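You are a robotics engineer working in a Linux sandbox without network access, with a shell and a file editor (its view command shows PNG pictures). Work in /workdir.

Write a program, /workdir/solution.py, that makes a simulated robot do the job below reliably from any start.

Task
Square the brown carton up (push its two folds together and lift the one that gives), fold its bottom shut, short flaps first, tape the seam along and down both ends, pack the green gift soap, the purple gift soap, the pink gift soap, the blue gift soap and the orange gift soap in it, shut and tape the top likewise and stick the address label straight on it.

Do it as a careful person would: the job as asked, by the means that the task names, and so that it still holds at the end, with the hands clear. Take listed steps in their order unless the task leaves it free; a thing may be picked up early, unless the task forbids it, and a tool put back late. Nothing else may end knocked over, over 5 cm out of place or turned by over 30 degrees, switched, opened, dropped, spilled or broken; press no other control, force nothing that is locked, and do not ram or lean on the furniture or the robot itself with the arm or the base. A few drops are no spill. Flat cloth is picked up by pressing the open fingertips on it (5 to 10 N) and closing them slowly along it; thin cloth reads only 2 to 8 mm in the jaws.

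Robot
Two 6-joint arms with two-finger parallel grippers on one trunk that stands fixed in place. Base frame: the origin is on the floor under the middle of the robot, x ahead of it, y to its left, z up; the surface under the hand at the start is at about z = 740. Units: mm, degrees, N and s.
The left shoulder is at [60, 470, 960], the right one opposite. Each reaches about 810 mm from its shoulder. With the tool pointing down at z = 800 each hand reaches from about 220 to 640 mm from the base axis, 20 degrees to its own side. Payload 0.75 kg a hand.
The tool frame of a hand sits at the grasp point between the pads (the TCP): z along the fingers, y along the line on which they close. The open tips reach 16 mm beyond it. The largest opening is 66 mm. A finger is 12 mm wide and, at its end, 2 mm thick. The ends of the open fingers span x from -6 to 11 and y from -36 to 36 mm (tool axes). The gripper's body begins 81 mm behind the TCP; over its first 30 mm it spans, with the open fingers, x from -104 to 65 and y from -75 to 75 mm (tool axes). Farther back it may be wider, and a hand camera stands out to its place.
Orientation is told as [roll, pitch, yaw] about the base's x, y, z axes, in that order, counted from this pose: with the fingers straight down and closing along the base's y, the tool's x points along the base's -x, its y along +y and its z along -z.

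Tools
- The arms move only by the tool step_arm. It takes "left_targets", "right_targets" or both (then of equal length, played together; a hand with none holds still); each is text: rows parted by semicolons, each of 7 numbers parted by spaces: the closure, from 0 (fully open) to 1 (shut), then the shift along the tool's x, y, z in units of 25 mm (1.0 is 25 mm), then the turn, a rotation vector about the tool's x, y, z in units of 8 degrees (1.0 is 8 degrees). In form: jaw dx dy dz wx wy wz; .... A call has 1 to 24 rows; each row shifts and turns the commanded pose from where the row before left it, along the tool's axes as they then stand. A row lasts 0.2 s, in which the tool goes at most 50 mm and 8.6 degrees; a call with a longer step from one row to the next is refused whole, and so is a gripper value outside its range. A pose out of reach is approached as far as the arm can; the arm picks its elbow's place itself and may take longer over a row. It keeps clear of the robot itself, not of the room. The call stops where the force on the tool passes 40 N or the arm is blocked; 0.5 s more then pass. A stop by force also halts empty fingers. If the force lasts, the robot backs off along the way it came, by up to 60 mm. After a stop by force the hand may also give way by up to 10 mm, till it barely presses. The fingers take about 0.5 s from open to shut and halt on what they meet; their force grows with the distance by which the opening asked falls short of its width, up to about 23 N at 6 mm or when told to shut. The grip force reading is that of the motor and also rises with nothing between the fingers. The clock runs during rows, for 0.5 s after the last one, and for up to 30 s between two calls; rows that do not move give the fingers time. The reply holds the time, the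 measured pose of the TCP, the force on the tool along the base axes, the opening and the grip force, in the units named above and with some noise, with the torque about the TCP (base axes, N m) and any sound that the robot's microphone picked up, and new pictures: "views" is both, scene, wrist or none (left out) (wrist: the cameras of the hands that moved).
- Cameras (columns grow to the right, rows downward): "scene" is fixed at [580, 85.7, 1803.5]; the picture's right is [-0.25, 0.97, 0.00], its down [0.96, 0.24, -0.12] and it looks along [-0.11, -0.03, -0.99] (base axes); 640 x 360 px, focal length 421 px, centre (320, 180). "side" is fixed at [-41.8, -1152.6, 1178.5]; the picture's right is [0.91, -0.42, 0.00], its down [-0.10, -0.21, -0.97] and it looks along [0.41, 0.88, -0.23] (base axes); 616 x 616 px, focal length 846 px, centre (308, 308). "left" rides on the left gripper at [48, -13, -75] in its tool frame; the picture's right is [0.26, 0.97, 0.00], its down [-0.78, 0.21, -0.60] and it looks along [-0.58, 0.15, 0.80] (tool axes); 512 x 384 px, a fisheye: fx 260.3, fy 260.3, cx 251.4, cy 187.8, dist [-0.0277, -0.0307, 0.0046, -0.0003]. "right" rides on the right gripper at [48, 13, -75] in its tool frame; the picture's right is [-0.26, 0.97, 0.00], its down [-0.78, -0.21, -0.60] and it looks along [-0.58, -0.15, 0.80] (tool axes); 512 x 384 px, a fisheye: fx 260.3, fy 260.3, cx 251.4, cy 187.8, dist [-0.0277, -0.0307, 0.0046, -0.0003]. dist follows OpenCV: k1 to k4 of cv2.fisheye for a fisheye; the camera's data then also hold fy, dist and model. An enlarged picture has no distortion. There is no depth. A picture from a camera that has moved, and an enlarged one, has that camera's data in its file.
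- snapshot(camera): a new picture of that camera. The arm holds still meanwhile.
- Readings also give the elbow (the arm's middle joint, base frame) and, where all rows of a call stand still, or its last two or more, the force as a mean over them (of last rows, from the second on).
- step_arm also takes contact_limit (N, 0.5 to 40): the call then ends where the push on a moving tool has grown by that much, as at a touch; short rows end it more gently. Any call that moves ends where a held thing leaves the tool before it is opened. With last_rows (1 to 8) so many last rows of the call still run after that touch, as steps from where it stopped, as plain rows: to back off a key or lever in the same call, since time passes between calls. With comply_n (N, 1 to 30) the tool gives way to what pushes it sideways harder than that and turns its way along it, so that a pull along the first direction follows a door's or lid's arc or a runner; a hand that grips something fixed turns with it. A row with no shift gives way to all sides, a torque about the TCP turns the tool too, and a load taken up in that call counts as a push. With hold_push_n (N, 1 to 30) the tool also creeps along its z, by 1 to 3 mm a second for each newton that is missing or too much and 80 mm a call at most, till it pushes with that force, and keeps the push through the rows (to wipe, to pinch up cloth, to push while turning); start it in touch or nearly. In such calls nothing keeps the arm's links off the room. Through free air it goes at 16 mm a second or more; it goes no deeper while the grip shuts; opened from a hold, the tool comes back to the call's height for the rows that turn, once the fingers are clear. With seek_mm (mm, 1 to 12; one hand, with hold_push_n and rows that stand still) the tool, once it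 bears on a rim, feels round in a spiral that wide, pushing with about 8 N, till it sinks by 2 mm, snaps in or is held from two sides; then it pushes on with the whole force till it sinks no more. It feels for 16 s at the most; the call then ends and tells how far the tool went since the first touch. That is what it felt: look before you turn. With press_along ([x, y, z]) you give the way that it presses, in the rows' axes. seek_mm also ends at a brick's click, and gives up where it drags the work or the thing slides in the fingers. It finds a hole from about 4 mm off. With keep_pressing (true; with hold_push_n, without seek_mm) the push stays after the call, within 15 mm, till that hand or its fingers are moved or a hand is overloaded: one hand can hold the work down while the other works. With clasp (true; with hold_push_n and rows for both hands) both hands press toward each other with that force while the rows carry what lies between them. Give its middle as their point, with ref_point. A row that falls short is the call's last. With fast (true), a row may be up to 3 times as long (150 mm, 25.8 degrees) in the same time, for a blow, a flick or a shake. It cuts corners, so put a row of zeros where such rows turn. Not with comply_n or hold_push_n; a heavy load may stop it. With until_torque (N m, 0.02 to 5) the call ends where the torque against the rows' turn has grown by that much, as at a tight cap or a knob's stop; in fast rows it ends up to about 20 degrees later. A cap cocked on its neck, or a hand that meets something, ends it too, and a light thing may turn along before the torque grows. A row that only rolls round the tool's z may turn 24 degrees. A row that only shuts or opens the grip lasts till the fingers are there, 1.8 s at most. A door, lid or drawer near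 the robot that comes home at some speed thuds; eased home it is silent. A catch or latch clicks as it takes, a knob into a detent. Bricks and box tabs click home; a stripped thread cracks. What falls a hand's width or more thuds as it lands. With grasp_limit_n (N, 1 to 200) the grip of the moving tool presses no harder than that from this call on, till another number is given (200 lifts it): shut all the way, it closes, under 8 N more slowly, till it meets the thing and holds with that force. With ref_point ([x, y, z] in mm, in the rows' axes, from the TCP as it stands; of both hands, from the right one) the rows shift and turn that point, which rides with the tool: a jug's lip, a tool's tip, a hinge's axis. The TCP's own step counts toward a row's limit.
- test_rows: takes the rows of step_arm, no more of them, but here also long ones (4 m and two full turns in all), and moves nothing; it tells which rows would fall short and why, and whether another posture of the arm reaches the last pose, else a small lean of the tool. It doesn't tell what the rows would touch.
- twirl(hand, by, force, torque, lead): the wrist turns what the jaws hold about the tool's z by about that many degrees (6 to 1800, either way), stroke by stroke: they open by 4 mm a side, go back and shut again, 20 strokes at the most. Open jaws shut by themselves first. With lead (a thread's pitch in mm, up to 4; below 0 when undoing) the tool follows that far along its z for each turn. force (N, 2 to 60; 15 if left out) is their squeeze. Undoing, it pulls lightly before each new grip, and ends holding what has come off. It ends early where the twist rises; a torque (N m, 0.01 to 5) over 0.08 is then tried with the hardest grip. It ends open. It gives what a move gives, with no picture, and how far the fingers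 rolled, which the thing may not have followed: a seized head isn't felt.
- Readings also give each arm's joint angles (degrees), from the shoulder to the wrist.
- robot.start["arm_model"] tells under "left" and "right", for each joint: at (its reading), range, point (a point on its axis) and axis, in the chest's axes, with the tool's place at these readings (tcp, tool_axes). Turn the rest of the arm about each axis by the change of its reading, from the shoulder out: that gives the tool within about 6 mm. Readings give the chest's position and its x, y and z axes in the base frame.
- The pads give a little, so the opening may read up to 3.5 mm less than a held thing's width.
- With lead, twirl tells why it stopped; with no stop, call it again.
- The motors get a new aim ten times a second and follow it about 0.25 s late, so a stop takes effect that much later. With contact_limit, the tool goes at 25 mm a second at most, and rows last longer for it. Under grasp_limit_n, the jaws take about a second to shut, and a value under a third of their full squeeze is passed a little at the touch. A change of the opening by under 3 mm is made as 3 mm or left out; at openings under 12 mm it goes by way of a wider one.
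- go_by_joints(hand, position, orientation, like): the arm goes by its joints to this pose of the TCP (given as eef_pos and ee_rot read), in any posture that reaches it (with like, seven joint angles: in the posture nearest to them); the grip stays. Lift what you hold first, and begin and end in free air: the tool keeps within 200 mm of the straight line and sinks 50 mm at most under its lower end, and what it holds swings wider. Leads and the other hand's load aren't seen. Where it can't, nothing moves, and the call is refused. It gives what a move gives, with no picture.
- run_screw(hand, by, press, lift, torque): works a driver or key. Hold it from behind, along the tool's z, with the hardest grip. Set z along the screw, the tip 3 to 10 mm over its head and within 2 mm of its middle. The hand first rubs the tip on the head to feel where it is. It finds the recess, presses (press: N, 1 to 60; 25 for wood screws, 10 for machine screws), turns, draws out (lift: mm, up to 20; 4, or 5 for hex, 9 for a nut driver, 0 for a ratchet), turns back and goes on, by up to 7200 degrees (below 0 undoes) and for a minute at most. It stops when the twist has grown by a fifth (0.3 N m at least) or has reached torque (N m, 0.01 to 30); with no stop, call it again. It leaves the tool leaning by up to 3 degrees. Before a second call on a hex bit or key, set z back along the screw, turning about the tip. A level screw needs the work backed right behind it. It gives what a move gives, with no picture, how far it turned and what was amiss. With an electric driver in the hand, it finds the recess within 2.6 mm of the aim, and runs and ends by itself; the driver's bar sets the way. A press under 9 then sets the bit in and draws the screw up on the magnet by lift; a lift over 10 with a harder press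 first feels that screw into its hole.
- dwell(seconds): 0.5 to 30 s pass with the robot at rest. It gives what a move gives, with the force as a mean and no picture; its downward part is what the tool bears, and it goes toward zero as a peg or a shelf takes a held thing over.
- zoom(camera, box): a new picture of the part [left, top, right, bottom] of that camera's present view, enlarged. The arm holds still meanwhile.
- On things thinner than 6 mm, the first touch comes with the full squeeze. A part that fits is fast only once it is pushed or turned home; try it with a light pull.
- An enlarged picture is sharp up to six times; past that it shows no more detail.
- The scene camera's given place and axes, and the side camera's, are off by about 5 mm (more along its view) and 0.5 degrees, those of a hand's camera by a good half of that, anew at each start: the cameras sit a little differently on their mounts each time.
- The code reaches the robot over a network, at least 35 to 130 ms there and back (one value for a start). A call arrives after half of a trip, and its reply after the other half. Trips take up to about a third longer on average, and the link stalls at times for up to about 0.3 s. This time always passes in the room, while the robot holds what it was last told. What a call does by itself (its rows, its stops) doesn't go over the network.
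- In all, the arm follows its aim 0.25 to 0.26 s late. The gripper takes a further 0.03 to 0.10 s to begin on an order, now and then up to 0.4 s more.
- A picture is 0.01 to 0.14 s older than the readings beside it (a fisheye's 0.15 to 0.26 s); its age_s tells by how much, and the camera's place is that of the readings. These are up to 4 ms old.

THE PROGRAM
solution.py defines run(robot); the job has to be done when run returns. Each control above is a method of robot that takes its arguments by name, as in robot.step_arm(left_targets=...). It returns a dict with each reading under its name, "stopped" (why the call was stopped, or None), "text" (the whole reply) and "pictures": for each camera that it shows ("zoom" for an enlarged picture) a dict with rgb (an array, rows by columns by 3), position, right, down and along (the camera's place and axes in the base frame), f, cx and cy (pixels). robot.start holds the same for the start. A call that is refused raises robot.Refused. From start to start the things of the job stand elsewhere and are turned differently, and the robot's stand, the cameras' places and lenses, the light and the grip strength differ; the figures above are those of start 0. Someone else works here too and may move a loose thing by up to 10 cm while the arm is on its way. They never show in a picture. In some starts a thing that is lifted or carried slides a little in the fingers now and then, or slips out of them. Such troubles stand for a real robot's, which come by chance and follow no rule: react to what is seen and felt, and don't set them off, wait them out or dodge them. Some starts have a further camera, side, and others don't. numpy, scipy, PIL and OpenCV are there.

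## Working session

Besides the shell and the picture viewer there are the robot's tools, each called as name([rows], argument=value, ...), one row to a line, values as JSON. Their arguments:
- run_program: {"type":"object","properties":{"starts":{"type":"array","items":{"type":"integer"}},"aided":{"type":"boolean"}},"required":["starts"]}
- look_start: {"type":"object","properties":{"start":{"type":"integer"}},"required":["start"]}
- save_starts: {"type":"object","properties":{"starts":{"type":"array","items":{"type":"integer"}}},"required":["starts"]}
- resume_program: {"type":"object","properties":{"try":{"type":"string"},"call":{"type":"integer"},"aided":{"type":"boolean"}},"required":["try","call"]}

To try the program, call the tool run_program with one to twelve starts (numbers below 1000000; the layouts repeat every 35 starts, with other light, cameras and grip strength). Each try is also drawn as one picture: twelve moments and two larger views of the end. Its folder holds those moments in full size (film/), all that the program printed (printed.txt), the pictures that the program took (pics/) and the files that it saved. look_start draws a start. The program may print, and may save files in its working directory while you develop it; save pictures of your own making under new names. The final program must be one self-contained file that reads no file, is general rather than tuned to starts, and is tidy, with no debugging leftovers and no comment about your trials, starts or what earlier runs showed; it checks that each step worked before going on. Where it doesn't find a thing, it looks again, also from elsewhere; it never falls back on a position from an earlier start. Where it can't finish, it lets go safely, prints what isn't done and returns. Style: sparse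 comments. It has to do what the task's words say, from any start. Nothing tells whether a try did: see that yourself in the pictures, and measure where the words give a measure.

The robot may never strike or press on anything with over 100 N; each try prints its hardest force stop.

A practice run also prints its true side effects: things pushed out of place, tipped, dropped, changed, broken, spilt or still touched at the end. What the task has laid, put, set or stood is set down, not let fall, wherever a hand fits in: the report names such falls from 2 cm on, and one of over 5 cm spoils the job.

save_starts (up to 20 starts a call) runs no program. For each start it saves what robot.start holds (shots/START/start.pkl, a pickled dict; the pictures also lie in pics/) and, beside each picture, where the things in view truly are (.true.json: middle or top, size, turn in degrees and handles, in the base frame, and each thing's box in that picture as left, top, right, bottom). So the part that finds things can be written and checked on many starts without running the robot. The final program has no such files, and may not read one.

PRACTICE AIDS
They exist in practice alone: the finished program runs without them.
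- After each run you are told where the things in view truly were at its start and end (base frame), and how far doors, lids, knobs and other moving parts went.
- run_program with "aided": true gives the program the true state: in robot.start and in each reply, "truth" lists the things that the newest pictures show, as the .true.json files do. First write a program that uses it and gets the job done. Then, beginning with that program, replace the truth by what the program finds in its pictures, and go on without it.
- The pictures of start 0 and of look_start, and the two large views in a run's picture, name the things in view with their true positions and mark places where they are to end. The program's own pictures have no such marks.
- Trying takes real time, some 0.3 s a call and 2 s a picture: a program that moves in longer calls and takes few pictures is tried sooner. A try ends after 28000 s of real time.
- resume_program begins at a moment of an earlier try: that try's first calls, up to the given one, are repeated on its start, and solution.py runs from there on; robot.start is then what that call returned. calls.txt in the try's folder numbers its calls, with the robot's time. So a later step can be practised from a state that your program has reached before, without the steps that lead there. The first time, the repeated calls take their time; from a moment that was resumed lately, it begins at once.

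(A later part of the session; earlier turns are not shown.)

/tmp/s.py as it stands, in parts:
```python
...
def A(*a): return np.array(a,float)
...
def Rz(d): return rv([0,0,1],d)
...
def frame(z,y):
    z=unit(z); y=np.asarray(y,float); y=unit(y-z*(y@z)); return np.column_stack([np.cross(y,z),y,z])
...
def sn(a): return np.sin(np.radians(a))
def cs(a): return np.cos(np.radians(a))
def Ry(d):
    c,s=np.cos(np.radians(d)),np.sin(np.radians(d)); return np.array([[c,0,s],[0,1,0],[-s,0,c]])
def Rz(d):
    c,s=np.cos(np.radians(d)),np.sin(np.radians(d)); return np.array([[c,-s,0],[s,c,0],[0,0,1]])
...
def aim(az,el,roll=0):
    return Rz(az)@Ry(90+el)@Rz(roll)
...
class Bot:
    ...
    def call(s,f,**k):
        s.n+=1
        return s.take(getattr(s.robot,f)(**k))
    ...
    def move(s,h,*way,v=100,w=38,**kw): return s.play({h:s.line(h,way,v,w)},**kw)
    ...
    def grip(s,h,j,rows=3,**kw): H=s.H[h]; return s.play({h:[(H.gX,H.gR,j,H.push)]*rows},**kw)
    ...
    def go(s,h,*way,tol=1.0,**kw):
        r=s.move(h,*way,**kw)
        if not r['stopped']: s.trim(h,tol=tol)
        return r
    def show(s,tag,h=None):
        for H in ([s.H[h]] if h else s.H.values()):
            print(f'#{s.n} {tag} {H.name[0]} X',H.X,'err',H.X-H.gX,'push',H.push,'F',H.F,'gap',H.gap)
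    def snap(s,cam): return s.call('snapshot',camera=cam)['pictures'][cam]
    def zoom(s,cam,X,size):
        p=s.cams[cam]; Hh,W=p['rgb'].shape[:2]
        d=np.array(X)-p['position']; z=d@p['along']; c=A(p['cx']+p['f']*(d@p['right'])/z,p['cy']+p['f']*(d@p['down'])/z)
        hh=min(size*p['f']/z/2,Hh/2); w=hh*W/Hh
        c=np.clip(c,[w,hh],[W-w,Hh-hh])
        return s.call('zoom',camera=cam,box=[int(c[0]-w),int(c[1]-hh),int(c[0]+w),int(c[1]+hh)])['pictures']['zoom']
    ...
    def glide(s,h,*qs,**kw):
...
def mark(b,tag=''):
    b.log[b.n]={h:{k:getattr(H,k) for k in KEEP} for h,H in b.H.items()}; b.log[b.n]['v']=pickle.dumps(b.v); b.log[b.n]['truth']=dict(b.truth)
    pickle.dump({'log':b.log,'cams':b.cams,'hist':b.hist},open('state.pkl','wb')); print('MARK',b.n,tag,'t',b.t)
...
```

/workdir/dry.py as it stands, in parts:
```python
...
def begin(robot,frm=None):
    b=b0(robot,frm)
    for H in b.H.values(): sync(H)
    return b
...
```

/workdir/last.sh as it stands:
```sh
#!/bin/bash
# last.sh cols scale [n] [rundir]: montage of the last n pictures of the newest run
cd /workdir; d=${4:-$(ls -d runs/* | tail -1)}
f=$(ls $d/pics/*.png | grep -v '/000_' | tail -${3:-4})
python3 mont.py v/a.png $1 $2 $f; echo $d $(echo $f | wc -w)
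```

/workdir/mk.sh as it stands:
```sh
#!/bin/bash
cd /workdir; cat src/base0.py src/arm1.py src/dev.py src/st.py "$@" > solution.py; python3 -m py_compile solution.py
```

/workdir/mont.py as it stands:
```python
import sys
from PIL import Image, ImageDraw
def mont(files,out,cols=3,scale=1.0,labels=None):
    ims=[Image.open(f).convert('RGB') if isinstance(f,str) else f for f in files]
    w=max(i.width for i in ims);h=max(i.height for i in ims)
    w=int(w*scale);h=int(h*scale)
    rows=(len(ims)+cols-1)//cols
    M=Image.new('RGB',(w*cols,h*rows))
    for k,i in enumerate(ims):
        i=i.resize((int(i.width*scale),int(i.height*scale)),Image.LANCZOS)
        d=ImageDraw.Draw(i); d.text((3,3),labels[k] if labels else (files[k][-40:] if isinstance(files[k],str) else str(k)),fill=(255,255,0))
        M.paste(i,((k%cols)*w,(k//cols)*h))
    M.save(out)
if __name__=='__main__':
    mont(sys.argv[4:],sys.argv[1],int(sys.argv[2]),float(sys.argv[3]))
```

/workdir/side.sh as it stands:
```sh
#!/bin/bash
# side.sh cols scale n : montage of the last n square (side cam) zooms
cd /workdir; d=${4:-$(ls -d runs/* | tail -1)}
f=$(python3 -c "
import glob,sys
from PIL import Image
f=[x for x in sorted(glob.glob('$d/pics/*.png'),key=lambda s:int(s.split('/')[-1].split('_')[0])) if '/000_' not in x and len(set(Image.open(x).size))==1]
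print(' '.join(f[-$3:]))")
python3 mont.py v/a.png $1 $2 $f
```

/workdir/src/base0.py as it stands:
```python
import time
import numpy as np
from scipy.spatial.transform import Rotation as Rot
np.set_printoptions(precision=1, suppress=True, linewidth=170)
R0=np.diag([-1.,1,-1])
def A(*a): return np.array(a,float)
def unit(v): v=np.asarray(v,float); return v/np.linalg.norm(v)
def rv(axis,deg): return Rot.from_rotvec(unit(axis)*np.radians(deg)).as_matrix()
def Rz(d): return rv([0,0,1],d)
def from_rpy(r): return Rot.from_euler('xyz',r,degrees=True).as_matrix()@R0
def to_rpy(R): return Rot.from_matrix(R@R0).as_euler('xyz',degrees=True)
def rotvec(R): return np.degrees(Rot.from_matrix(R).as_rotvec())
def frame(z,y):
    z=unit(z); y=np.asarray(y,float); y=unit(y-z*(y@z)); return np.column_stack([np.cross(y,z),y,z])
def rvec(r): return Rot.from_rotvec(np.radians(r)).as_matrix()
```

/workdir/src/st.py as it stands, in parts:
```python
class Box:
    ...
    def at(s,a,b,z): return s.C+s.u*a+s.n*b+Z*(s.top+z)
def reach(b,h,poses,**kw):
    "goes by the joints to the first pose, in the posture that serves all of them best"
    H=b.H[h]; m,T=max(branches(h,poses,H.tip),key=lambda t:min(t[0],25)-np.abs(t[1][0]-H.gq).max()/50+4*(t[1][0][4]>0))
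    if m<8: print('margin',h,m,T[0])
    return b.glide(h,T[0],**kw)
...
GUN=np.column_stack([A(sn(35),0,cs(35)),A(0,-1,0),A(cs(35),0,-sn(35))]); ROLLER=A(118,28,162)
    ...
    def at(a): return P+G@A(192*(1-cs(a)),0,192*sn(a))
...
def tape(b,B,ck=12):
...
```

View /workdir/v/a.png

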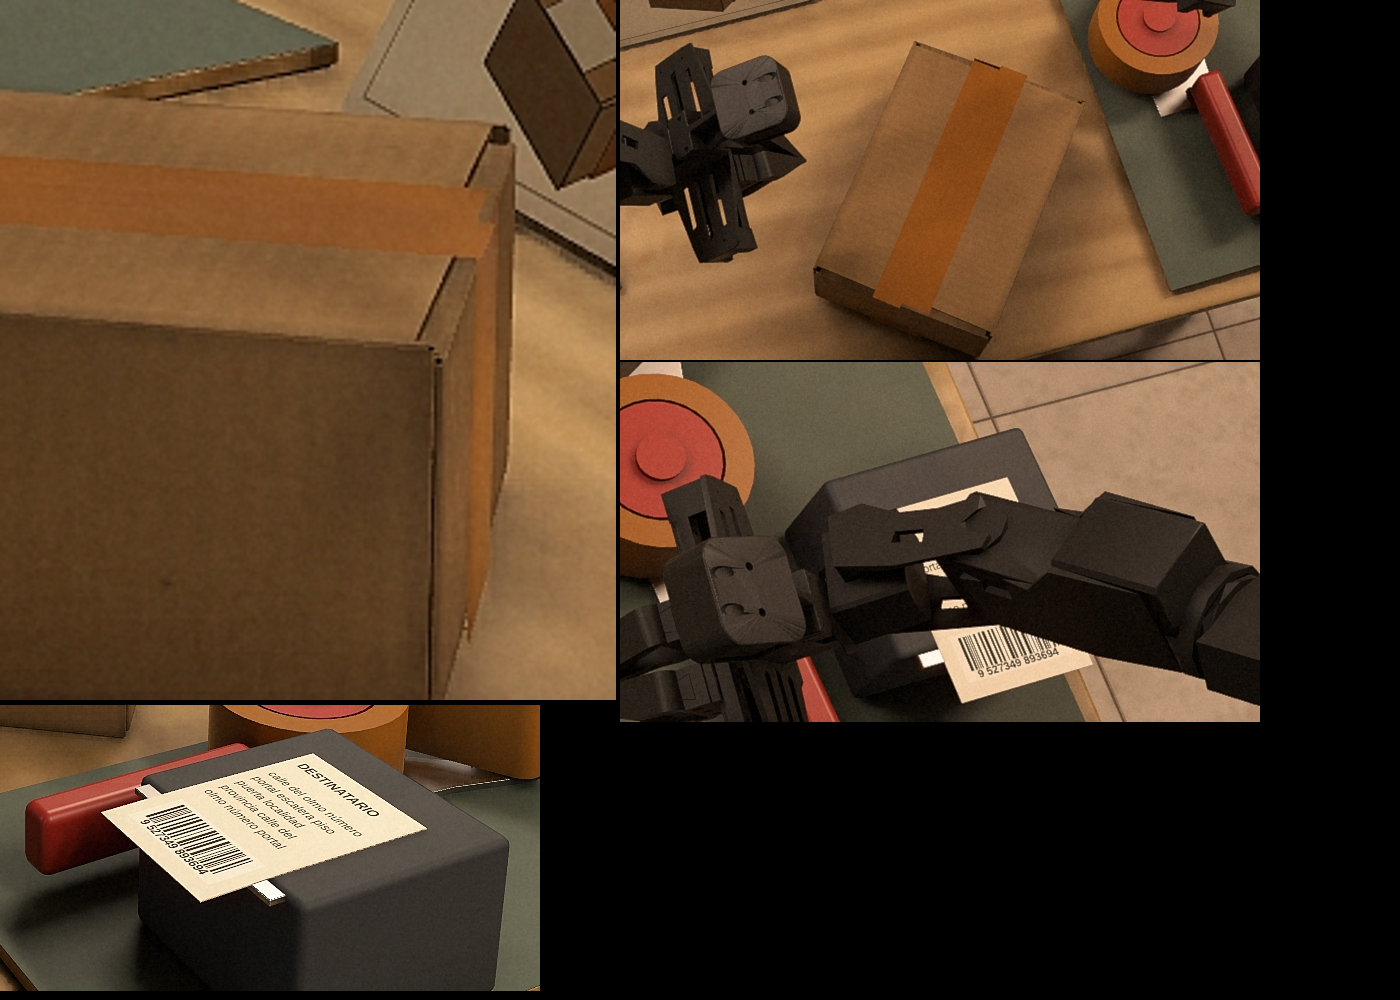

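```bash
cd /workdir
cat > src/e2.py <<'E'
def run(robot):
    b=begin(robot,('097_start20',635)); B=Box(*b.v['B']); H=b.R; H.tip=O
    c=A(372,-439,824); ps=1; el=18
    R=frame(aim(ps+50,el)[:,2],Z); P=c+Rz(ps)@A(-49,-32,2); d=R[:,2]
    rot=B.dl-90-ps; Q=B.at(49,-35-32,25); RQ=Rz(rot)@R
    H.jaw=.65; b.move('right',(H.gX+Z*60,)); reach(b,'right',[(P-d*60+Z*150,R),(P,R),(P+Z*100,R),(Q,RQ)]); print(H.q)
    b.go('right',(P-d*40,)); b.zoom('side',P,260); b.snap('right'); mark(b)
    b.go('right',(P,),v=40); b.zoom('side',P,200); b.grip('right',1,rows=5); b.show('grip','right'); b.zoom('side',P,200); mark(b)
    b.move('right',(P+Z*15,),v=20); b.zoom('side',P,200); b.show('up','right')
    b.move('right',(P+Z*70-Rz(ps)@A(10,0,0),),v=30); b.zoom('side',P+Z*50,260); b.show('up','right'); print(b.truth['address label']); mark(b)
    b.go('right',(Q+Z*50,RQ)); b.zoom('side',B.at(0,0,30),350); b.zoom('scene',B.at(0,0,30),300); b.snap('right'); print(b.truth['address label'],H.q); mark(b)
E
./mk.sh src/e2.py; python3 dry.py; rm -f v/a.png
```

```text
[-60.8  -9.9 144.3  62.1  92.1 -48.4]
{'name': 'address label', 'centre': [372.0, -439.0, 824.0], 'size': [76.0, 114.0, 0.0], 'yaw': -88.0, 'tilt': 0, 'foot_top_z': [823.0, 825.0], 't': 903.1}Traceback (most recent call last):
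  File "/workdir/dry.py", line 28, in <module>
    M['run'](Fake()); print('dry ok')
    ~~~~~~~~^^^^^^^^
  File "/workdir/solution.py", line 463, in run
    b.go('right',(Q+Z*50,RQ)); b.zoom('side',B.at(0,0,30),350); b.zoom('scene',B.at(0,0,30),300); b.snap('right'); print(b.truth['address label'],H.q); mark(b)
    ~~~~^^^^^^^^^^^^^^^^^^^^^
  File "/workdir/solution.py", line 185, in go
    r=s.move(h,*way,**kw)
  File "/workdir/solution.py", line 149, in move
    def move(s,h,*way,v=100,w=38,**kw): return s.play({h:s.line(h,way,v,w)},**kw)
                                               ~~~~~~^^^^^^^^^^^^^^^^^^^^^^^^^^^^
  File "/workdir/dry.py", line 11, in play
    H=s.H[h]; rows=s.rows(H,v); Q=np.array([H.gq]+[w['gq'] for w in rows])
                   ~~~~~~^^^^^
  File "/workdir/solution.py", line 107, in rows
    assert np.abs(q-q0).max()<60,('branch',H.name,q0,q)
           ^^^^^^^^^^^^^^^^^^^^^
AssertionError: ('branch', 'right', array([ 25.6,   0.5, 170.1, 169.9,  62.7, -88.3]), array([ 37.1,   1. , 168.1,   4.5, -61.1,  89.1]))
```

```bash
cd /workdir && sed -i "s/aim(ps+50,el)/aim(ps+70,el)/; s/b.go('right',(Q+Z\*50,RQ));/b.swing('right',Q+Z*70,RQ); b.go('right',(Q+Z*30,));/" src/e2.py && ./mk.sh src/e2.py; python3 dry.py; rm -f v/a.png
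```

```text
[-52.1   2.9 129.   54.1 100.4 -50.7]
{'name': 'address label', 'centre': [372.0, -439.0, 824.0], 'size': [76.0, 114.0, 0.0], 'yaw': -88.0, 'tilt': 0, 'foot_top_z': [823.0, 825.0], 't': 903.1}
  !line 228/463 right margin 38 q6 0 step 5 [ 69.7  12.3 133.6  51.1 -46.9  62.7] [320.4 -94.  930. ]
{'name': 'address label', 'centre': [372.0, -439.0, 824.0], 'size': [76.0, 114.0, 0.0], 'yaw': -88.0, 'tilt': 0, 'foot_top_z': [823.0, 825.0], 't': 903.1} [ 69.7  20.  133.9  46.  -52.2  70.6]
dry ok
```

resume_program(try="097_start20", call=635, aided=true)

```text
start 20: the program ran to its end; ended at 930 s after 23 calls; force stops 2, the hardest at 48 N; side effects: parcel label is still touched; picture: runs/098_start20/film.png
truly, at the start (base frame, mm): brown carton middle [478.0, 74.0, 742.0], turned -85.0 degrees; green gift soap middle [615.0, 306.0, 764.0], turned 100.0 degrees; brown carton inside top [438.0, 70.0, 818.0], turned -85.0 degrees; purple gift soap middle [602.0, 415.0, 764.0], turned 93.0 degrees; pink gift soap middle [531.0, 296.0, 764.0], turned 95.0 degrees; blue gift soap middle [517.0, 405.0, 764.0], turned 102.0 degrees; orange gift soap middle [440.0, 340.0, 764.0], turned 99.0 degrees; address label middle [372.0, -438.0, 824.0], turned -89.0 degrees; brown carton back bottom flap middle [408.0, -83.0, 751.0], turned to 0.0 degrees (shut 90.0, open 0.0); brown carton right bottom flap middle [415.0, -118.0, 744.0], turned to -0.0 degrees (shut 90.0, open 0.0); brown carton front bottom flap middle [394.0, 66.0, 742.0], turned to 0.0 degrees (shut 90.0, open 0.0); brown carton back wall middle [491.0, -76.0, 751.0], turned to 178.0 degrees (shut 90.0, open 0.0); brown carton left bottom flap middle [395.0, 101.0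, 748.0], turned to 0.0 degrees (shut 90.0, open 0.0); brown carton right wall middle [495.0, -111.0, 744.0], turned to 2.0 degrees (shut 90.0, open 0.0); soap board middle [524.0, 351.0, 744.0], turned 97.0 degrees; brown carton left wall middle [474.0, 109.0, 748.0], turned to 2.0 degrees (shut 90.0, open 0.0)
truly, at the end (base frame, mm): brown carton middle [445.0, -9.0, 787.0], turned -38.0 degrees; green gift soap middle [429.0, -123.0, 762.0], turned 47.0 degrees; brown carton inside top [398.0, -69.0, 748.0], turned -38.0 degrees; pink gift soap middle [386.0, -85.0, 758.0], turned 48.0 degrees; blue gift soap middle [449.0, -121.0, 792.0], turned 79.0 degrees; address label middle [336.0, -122.0, 864.0], turned -131.0 degrees; brown carton back top flap middle [373.0, -108.0, 856.0], turned to 52.8 degrees (shut 90.0, open 0.0); brown carton left top flap middle [342.0, -24.0, 830.0], turned to 88.5 degrees (shut 90.0, open 0.0); brown carton back wall middle [354.0, -132.0, 787.0], turned to 91.9 degrees (shut 90.0, open 0.0); brown carton front top flap middle [427.0, -32.0, 856.0], turned to 52.7 degrees (shut 90.0, open 0.0); brown carton left wall middle [312.0, -1.0, 787.0], turned to 88.1 degrees (shut 90.0, open 0.0); brown carton right top flap middle [457.0, -117.0, 830.0], turned to 88.5 degrees (shut 90.0, open 0.0); brown carton back bottom flap middle [378.0, -102.0, 742.0], turned to 90.0 degrees (shut 90.0, open 0.0); brown carton front bottom flap middle [422.0, -39.0, 742.0], turned to 90.0 degrees (shut 90.0, open 0.0); brown carton right bottom flap middle [457.0, -117.0, 745.0], turned to 89.7 degrees (shut 90.0, open 0.0); brown carton right wall middle [487.0, -140.0, 787.0], turned to 88.1 degrees (shut 90.0, open 0.0)
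truly, parts that move: brown carton back bottom flap turns from 90 (shut) to 0 (open) degrees: 0 at the start, 0 to 90 on the way, 90 at the end; brown carton right bottom flap turns from 90 (shut) to 0 (open) degrees: -0 at the start, -0 to 89.7 on the way, 89.7 at the end; brown carton front bottom flap turns from 90 (shut) to 0 (open) degrees: 0 at the start, 0 to 90 on the way, 90 at the end; brown carton back wall turns from 90 (shut) to 0 (open) degrees: 178 at the start, 91.9 to 178 on the way, 91.9 at the end; brown carton left bottom flap turns from 90 (shut) to 0 (open) degrees: 0 at the start, 0 to 0 on the way, 0 at the end; brown carton right wall turns from 90 (shut) to 0 (open) degrees: 2 at the start, 2 to 88.1 on the way, 88.1 at the end; brown carton left wall turns from 90 (shut) to 0 (open) degrees: 2 at the start, 2 to 88.1 on the way, 88.1 at the end; brown carton left top flap turns from 90 (shut) to 0 (open) degrees: 89.7 at the start, 88.5 to 90 on the way, 88.5 at the end
[-51.9   2.9 128.8  54.2 100.5 -50.5]
MARK 642  t 912.2
#646 grip r X [ 323.8 -471.1  828.3] err [0.2 0.8 2.3] push [0. 0. 0.] F [-0.3 -1.6  7.9] gap 1.1
MARK 647  t 916.9
#649 up r X [ 323.4 -470.3  840.5] err [-0.2  1.6 -0.5] push [0. 0. 0.] F [  3.8  -3.1 -10.3] gap 0.1
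#651 up r X [ 313.9 -471.   897.4] err [0.3 1.  1.4] push [0. 0. 0.] F [ 5.8 -4.4 -7.9] gap 0.3
{'name': 'address label', 'centre': [360.0, -444.0, 875.0], 'size': [76.0, 114.0, 0.0], 'yaw': -88.0, 'tilt': 26, 'foot_top_z': [849.0, 900.0], 't': 921.1}
MARK 651  t 921.1
STOP 652 stopped in row 8 (right hand): the force on the tool passed its limit at 48 N (the readings are from after the stop); the commanded pose is now the measured one
{'name': 'address label', 'centre': [336.0, -122.0, 864.0], 'size': [76.0, 114.0, 0.0], 'yaw': -131.0, 'tilt': 59, 'foot_top_z': [822.0, 906.0], 't': 929.4} [ 44.6  11.9 122.7  79.3  24.7   0.4]
MARK 658  t 929.4
```

```bash
cd /workdir && ./last.sh 3 0.8 9
```

```text
runs/098_start20 9
```

View /workdir/v/a.png

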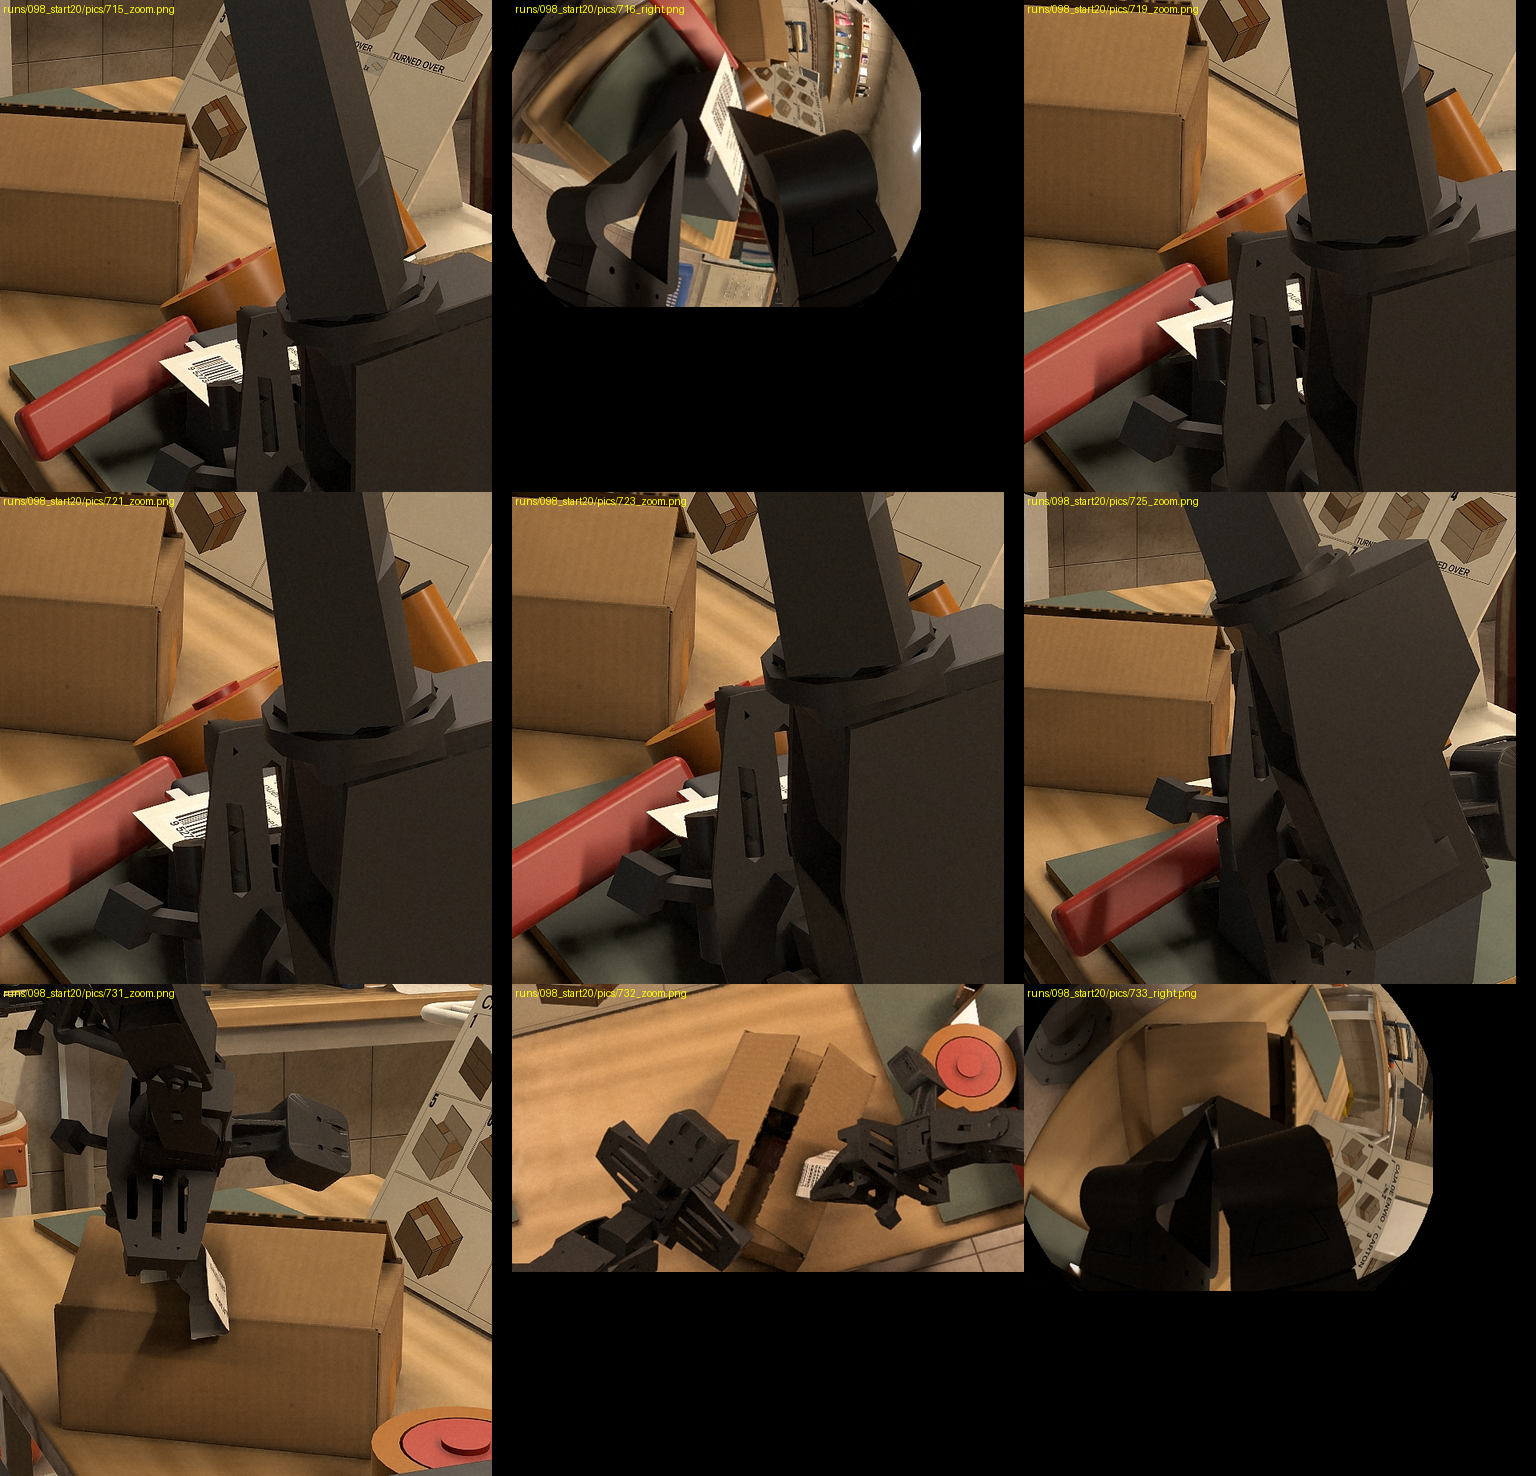

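```bash
cd /workdir && ls runs/098_start20/film; sed -n '570,592p' runs/098_start20/calls.txt | tr '\n' ';'; echo; sed -n '570,592p' runs/097_start20/calls.txt | tr '\n' ';'; python3 -c "
from PIL import Image
a=Image.open('runs/098_start20/film.png'); print(a.size); a.thumbnail((1500,1500)); a.save('v/a.png')"
```

```text
00_794s.png
01_794s.png
02_837s.png
03_837s.png
04_837s.png
05_881s.png
06_881s.png
07_928s.png
08_928s.png
09_928s.png
10_930s.png
11_930s.png
570 793.5 s step_arm;571 793.6 s zoom;572 793.7 s zoom;573 793.8 s zoom;574 793.9 s zoom;575 794.7 s go_by_joints;576 798.7 s step_arm;577 799.5 s go_by_joints;578 805.0 s step_arm;579 806.6 s step_arm;580 807.5 s step_arm;581 808.6 s step_arm;582 810.6 s step_arm;583 811.6 s step_arm;584 812.6 s step_arm;585 816.2 s step_arm;586 821.4 s step_arm;587 823.0 s step_arm;588 828.5 s step_arm;589 829.5 s step_arm;590 830.5 s step_arm;591 830.5 s snapshot;592 830.6 s zoom;
570 793.5 s step_arm;571 793.6 s zoom;572 793.7 s zoom;573 793.8 s zoom;574 793.9 s zoom;575 794.7 s go_by_joints;576 798.7 s step_arm;577 799.5 s go_by_joints;578 805.0 s step_arm;579 806.6 s step_arm;580 807.5 s step_arm;581 808.6 s step_arm;582 810.6 s step_arm;583 811.6 s step_arm;584 812.6 s step_arm;585 816.2 s step_arm;586 821.6 s step_arm;587 823.2 s step_arm;588 828.7 s step_arm;589 829.7 s step_arm;590 830.7 s step_arm;591 830.8 s snapshot;592 830.9 s zoom;(1280, 1000)
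```

View /workdir/v/a.png

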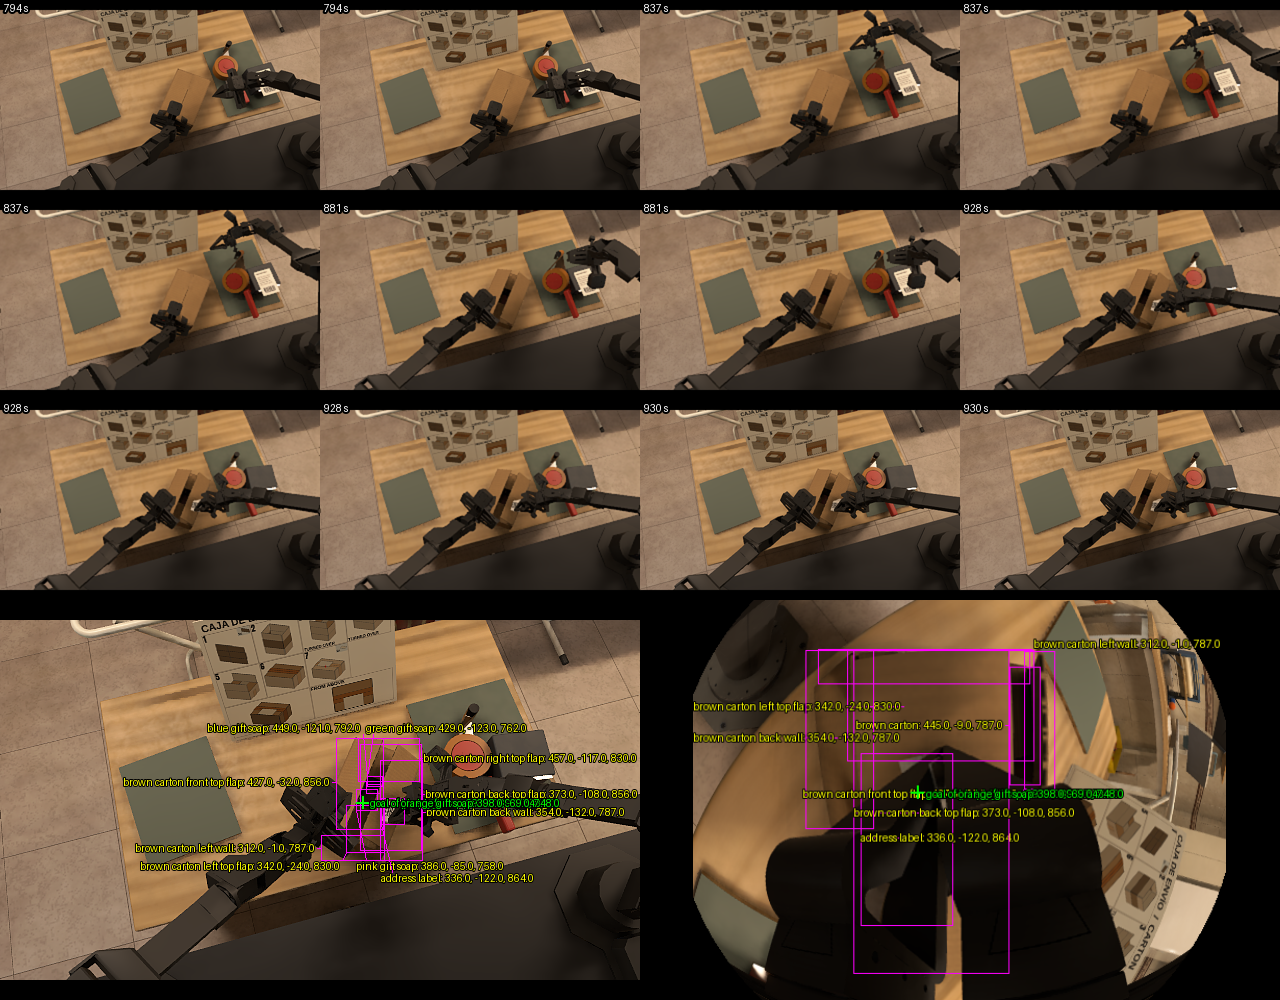

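```bash
cd /workdir
cat > src/e2.py <<'E'
def run(robot):
    b=begin(robot,('096_start20',571)); B=Box(*b.v['B']); H=b.R; H.tip=O; b.v['G']=GUN
    hp=A(370,-336,778); yaw=3
    def look(tag):
        b.zoom('side',H.p+A(40,0,-10),380); g=b.truth['red tape gun']; d=A(*g['centre'])-A(*g['handles'][0]); el=np.degrees(np.arctan2(-d[2],np.hypot(*d[:2])))
        G=Rz(g['yaw'])@Ry(g['tilt']); print(b.n,tag,'age %.0f'%(b.t-g['t']),'tilt',g['tilt'],'yaw',g['yaw'],'TCP in gun',G.T@(H.p-A(*g['handles'][0])),'gap',H.gap,'ff',H.ff,'F',H.F,'T',H.T)
        return g
    H.jaw=.3; reach(b,'right',[(hp+A(40,0,200),aim(yaw,80))])
    for lim in (15,200,9):
        G=Rz(yaw); R=aim(yaw,72,180); P=hp+G@A(40,0,1)
        reach(b,'right',[(P+Z*130,R),(P,R)]); b.go('right',(P+Z*50,)); b.go('right',(P,),v=40); look('open')
        b.grip('right',1,rows=8,grasp_limit_n=lim); H.load=.4; look(lim)
        def at(a): return P+G@A(192*(1-cs(a)),0,192*sn(a))
        for a in (15,28,40):
            b.move('right',(at(a),),v=50); look(a)
        b.move('right',(at(40)+Z*15,),v=50); b.call('dwell',seconds=3); look('free')
        b.move('right',(at(33),),v=30); b.grip('right',1,rows=3,grasp_limit_n=9); H.load=.2
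        b.move('right',*[(at(a),) for a in (26,18,9,0)],v=30)
        H.load=0; b.grip('right',.3,rows=4,grasp_limit_n=200); b.move('right',(P+Z*130,)); g=look('put'); hp=A(*g['handles'][0]); yaw=g['yaw']; print(hp)
        if g['tilt']>3: break
E
./mk.sh src/e2.py; rm -f v/a.png
```

```text
(no output)
```

resume_program(try="096_start20", call=571, aided=true)

```text
start 20: the program ran to its end; ended at 894 s after 71 calls; force stops 2, the hardest at 40 N; side effects: parcel back top is still touched; parcel front top is still touched; picture: runs/099_start20/film.png
truly, at the start (base frame, mm): brown carton middle [478.0, 74.0, 742.0], turned -85.0 degrees; green gift soap middle [615.0, 306.0, 764.0], turned 100.0 degrees; brown carton inside top [438.0, 70.0, 818.0], turned -85.0 degrees; purple gift soap middle [602.0, 415.0, 764.0], turned 93.0 degrees; pink gift soap middle [531.0, 296.0, 764.0], turned 95.0 degrees; blue gift soap middle [517.0, 405.0, 764.0], turned 102.0 degrees; orange gift soap middle [440.0, 340.0, 764.0], turned 99.0 degrees; address label middle [372.0, -438.0, 824.0], turned -89.0 degrees; brown carton back bottom flap middle [408.0, -83.0, 751.0], turned to 0.0 degrees (shut 90.0, open 0.0); brown carton right bottom flap middle [415.0, -118.0, 744.0], turned to -0.0 degrees (shut 90.0, open 0.0); brown carton front bottom flap middle [394.0, 66.0, 742.0], turned to 0.0 degrees (shut 90.0, open 0.0); brown carton back wall middle [491.0, -76.0, 751.0], turned to 178.0 degrees (shut 90.0, open 0.0); brown carton left bottom flap middle [395.0, 101.0, 748.0], turned to 0.0 degrees (shut 90.0, open 0.0); brown carton right wall middle [495.0, -111.0, 744.0], turned to 2.0 degrees (shut 90.0, open 0.0); soap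 board middle [524.0, 351.0, 744.0], turned 97.0 degrees; brown carton left wall middle [474.0, 109.0, 748.0], turned to 2.0 degrees (shut 90.0, open 0.0)
truly, at the end (base frame, mm): brown carton middle [445.0, -9.0, 787.0], turned -38.0 degrees; address label middle [371.0, -440.0, 824.0], turned -88.0 degrees; brown carton left top flap middle [342.0, -24.0, 830.0], turned to 89.4 degrees (shut 90.0, open 0.0); brown carton left wall middle [312.0, -1.0, 787.0], turned to 88.1 degrees (shut 90.0, open 0.0); brown carton front top flap middle [422.0, -38.0, 839.0], turned to 80.9 degrees (shut 90.0, open 0.0); brown carton back top flap middle [377.0, -102.0, 836.0], turned to 85.0 degrees (shut 90.0, open 0.0); brown carton back wall middle [354.0, -132.0, 787.0], turned to 91.9 degrees (shut 90.0, open 0.0); red tape gun middle [456.0, -308.0, 778.0], turned 9.0 degrees; brown carton back bottom flap middle [378.0, -102.0, 742.0], turned to 90.0 degrees (shut 90.0, open 0.0); label feeder middle [397.0, -439.0, 786.0], turned -88.0 degrees; brown carton right top flap middle [457.0, -117.0, 829.0], turned to 89.5 degrees (shut 90.0, open 0.0); tape board middle [451.0, -371.0, 744.0], turned -89.0 degrees; brown carton right wall middle [487.0, -140.0, 787.0], turned to 88.1 degrees (shut 90.0, open 0.0); carton leaflet middle [733.0, -10.0, 873.0], turned -90.0 degrees; soap board middle [524.0, 351.0, 744.0], turned 97.0 degrees
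truly, parts that move: brown carton back bottom flap turns from 90 (shut) to 0 (open) degrees: 0 at the start, 0 to 90 on the way, 90 at the end; brown carton right bottom flap turns from 90 (shut) to 0 (open) degrees: -0 at the start, -0 to -0 on the way, -0 at the end; brown carton front bottom flap turns from 90 (shut) to 0 (open) degrees: 0 at the start, 0 to 0 on the way, 0 at the end; brown carton back wall turns from 90 (shut) to 0 (open) degrees: 178 at the start, 91.9 to 178 on the way, 91.9 at the end; brown carton left bottom flap turns from 90 (shut) to 0 (open) degrees: 0 at the start, 0 to 0 on the way, 0 at the end; brown carton right wall turns from 90 (shut) to 0 (open) degrees: 2 at the start, 2 to 88.1 on the way, 88.1 at the end; brown carton left wall turns from 90 (shut) to 0 (open) degrees: 2 at the start, 2 to 88.1 on the way, 88.1 at the end; brown carton left top flap turns from 90 (shut) to 0 (open) degrees: 89.7 at the start, 89.4 to 90 on the way, 89.4 at the end
  0.7   0.4 -12.5] T [-0.1 -0.2  0.1]
587 28 age 0 tilt 28 yaw 7.0 TCP in gun [32.5 -1.5 -6.3] gap 22.0 ff 13.8 F [  1.8   0.9 -11.8] T [-0.1 -0.1  0. ]
589 40 age 0 tilt 34 yaw 7.0 TCP in gun [31.8 -1.7 -7.7] gap 21.8 ff 13.9 F [  1.2   0.8 -11.3] T [-0.   0.   0.1]
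592 free age 0 tilt 35 yaw 6.0 TCP in gun [31.8 -0.6 -6.3] gap 21.8 ff 13.5 F [  4.6   2.2 -11.9] T [-0.1 -0.   0.1]
598 put age 0 tilt 0 yaw 6.0 TCP in gun [ 38.3   1.1 128.4] gap 46.3 ff 0.1 F [ 1.7  1.3 -7.5] T [ 0.  -0.2  0. ]
[ 371. -340.  778.]
STOP 602 stopped in row 7 (right hand): the force on the tool passed its limit at 40 N (the readings are from after the stop); the commanded pose is now the measured one
603 open age 0 tilt 0 yaw 6.0 TCP in gun [42.6  6.4 16.1] gap 46.3 ff 0.2 F [-3.6 -1.6  2.3] T [-0.3 -0.1  0. ]
605 200 age 0 tilt 0 yaw 4.0 TCP in gun [44.9 -2.6 16.2] gap 23.2 ff 28.0 F [ 2.6  0.3 -1.4] T [-0.2  0.1 -0.1]
607 15 age 0 tilt 13 yaw 12.0 TCP in gun [42.1 -0.7 14.5] gap 21.8 ff 27.6 F [  2.6  -0.3 -13.2] T [-0.1 -0.2  0. ]
609 28 age 0 tilt 17 yaw 12.0 TCP in gun [41.6  0.2 13.2] gap 21.7 ff 28.2 F [  1.8   1.5 -12.6] T [-0.1 -0.   0.1]
611 40 age 0 tilt 18 yaw 12.0 TCP in gun [41.6 -0.3 13.9] gap 21.7 ff 28.0 F [  1.8   1.  -12.6] T [-0.1 -0.   0.1]
614 free age 0 tilt 18 yaw 12.0 TCP in gun [41.6 -0.8 15.2] gap 21.7 ff 27.8 F [  3.    1.6 -12.5] T [-0.1 -0.1  0. ]
620 put age 0 tilt 0 yaw 9.0 TCP in gun [ 42.7   0.3 136.4] gap 46.5 ff 0.1 F [ 1.   1.  -6.9] T [ 0.1 -0.2  0.1]
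[ 370. -341.  778.]
STOP 624 stopped in row 7 (right hand): the force on the tool passed its limit at 40 N (the readings are from after the stop); the commanded pose is now the measured one
625 open age 0 tilt 0 yaw 9.0 TCP in gun [44.2  6.6 16.6] gap 46.3 ff 0.0 F [-4.3 -1.1  0.1] T [ 0.1 -0.1  0.1]
627 9 age 0 tilt 0 yaw 7.0 TCP in gun [47.3 -2.4 17. ] gap 23.5 ff 7.5 F [ 2.3 -0.3 -4.5] T [ 0.2 -0.2 -0. ]
629 15 age 0 tilt 15 yaw 12.0 TCP in gun [43.9 -1.2 18.4] gap 23.2 ff 7.2 F [  1.8   1.9 -11.9] T [-0.1 -0.3  0.1]
631 28 age 0 tilt 27 yaw 13.0 TCP in gun [42.1  0.5 15.4] gap 22.8 ff 7.1 F [  2.7   0.2 -11.8] T [ 0.1 -0.2  0. ]
633 40 age 0 tilt 39 yaw 14.0 TCP in gun [41.5 -0.2 12.7] gap 22.3 ff 7.2 F [  1.    1.3 -10.4] T [-0.  -0.2  0.1]
636 free age 0 tilt 43 yaw 12.0 TCP in gun [40.3 -0.3 12.9] gap 21.8 ff 8.0 F [  3.2   1.4 -12.5] T [-0.1 -0.1  0.1]
642 put age 0 tilt 0 yaw 9.0 TCP in gun [ 45.9  -0.5 134.5] gap 45.9 ff 0.0 F [ 1.4  1.1 -6.4] T [ 0.1 -0.2  0.1]
[ 366. -340.  778.]
```

```bash
cd /workdir && head -5 $(ls -d runs/* | tail -1)/printed.txt; ./side.sh 7 0.4 21
```

```text
581 open age 0 tilt 0 yaw 3.0 TCP in gun [40.6  6.7  2.5] gap 44.9 ff 0.0 F [1.1 5.  9.9] T [-0.5  0.2 -0.1]
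583 15 age 0 tilt 0 yaw 4.0 TCP in gun [35.8 -1.8 -3. ] gap 22.8 ff 13.7 F [-0.9  0.8  3.7] T [ 0.2 -0.1  0.1]
585 15 age 0 tilt 16 yaw 7.0 TCP in gun [34.3 -1.5 -4.2] gap 22.1 ff 12.9 F [  0.7   0.4 -12.5] T [-0.1 -0.2  0.1]
587 28 age 0 tilt 28 yaw 7.0 TCP in gun [32.5 -1.5 -6.3] gap 22.0 ff 13.8 F [  1.8   0.9 -11.8] T [-0.1 -0.1  0. ]
589 40 age 0 tilt 34 yaw 7.0 TCP in gun [31.8 -1.7 -7.7] gap 21.8 ff 13.9 F [  1.2   0.8 -11.3] T [-0.   0.   0.1]
```

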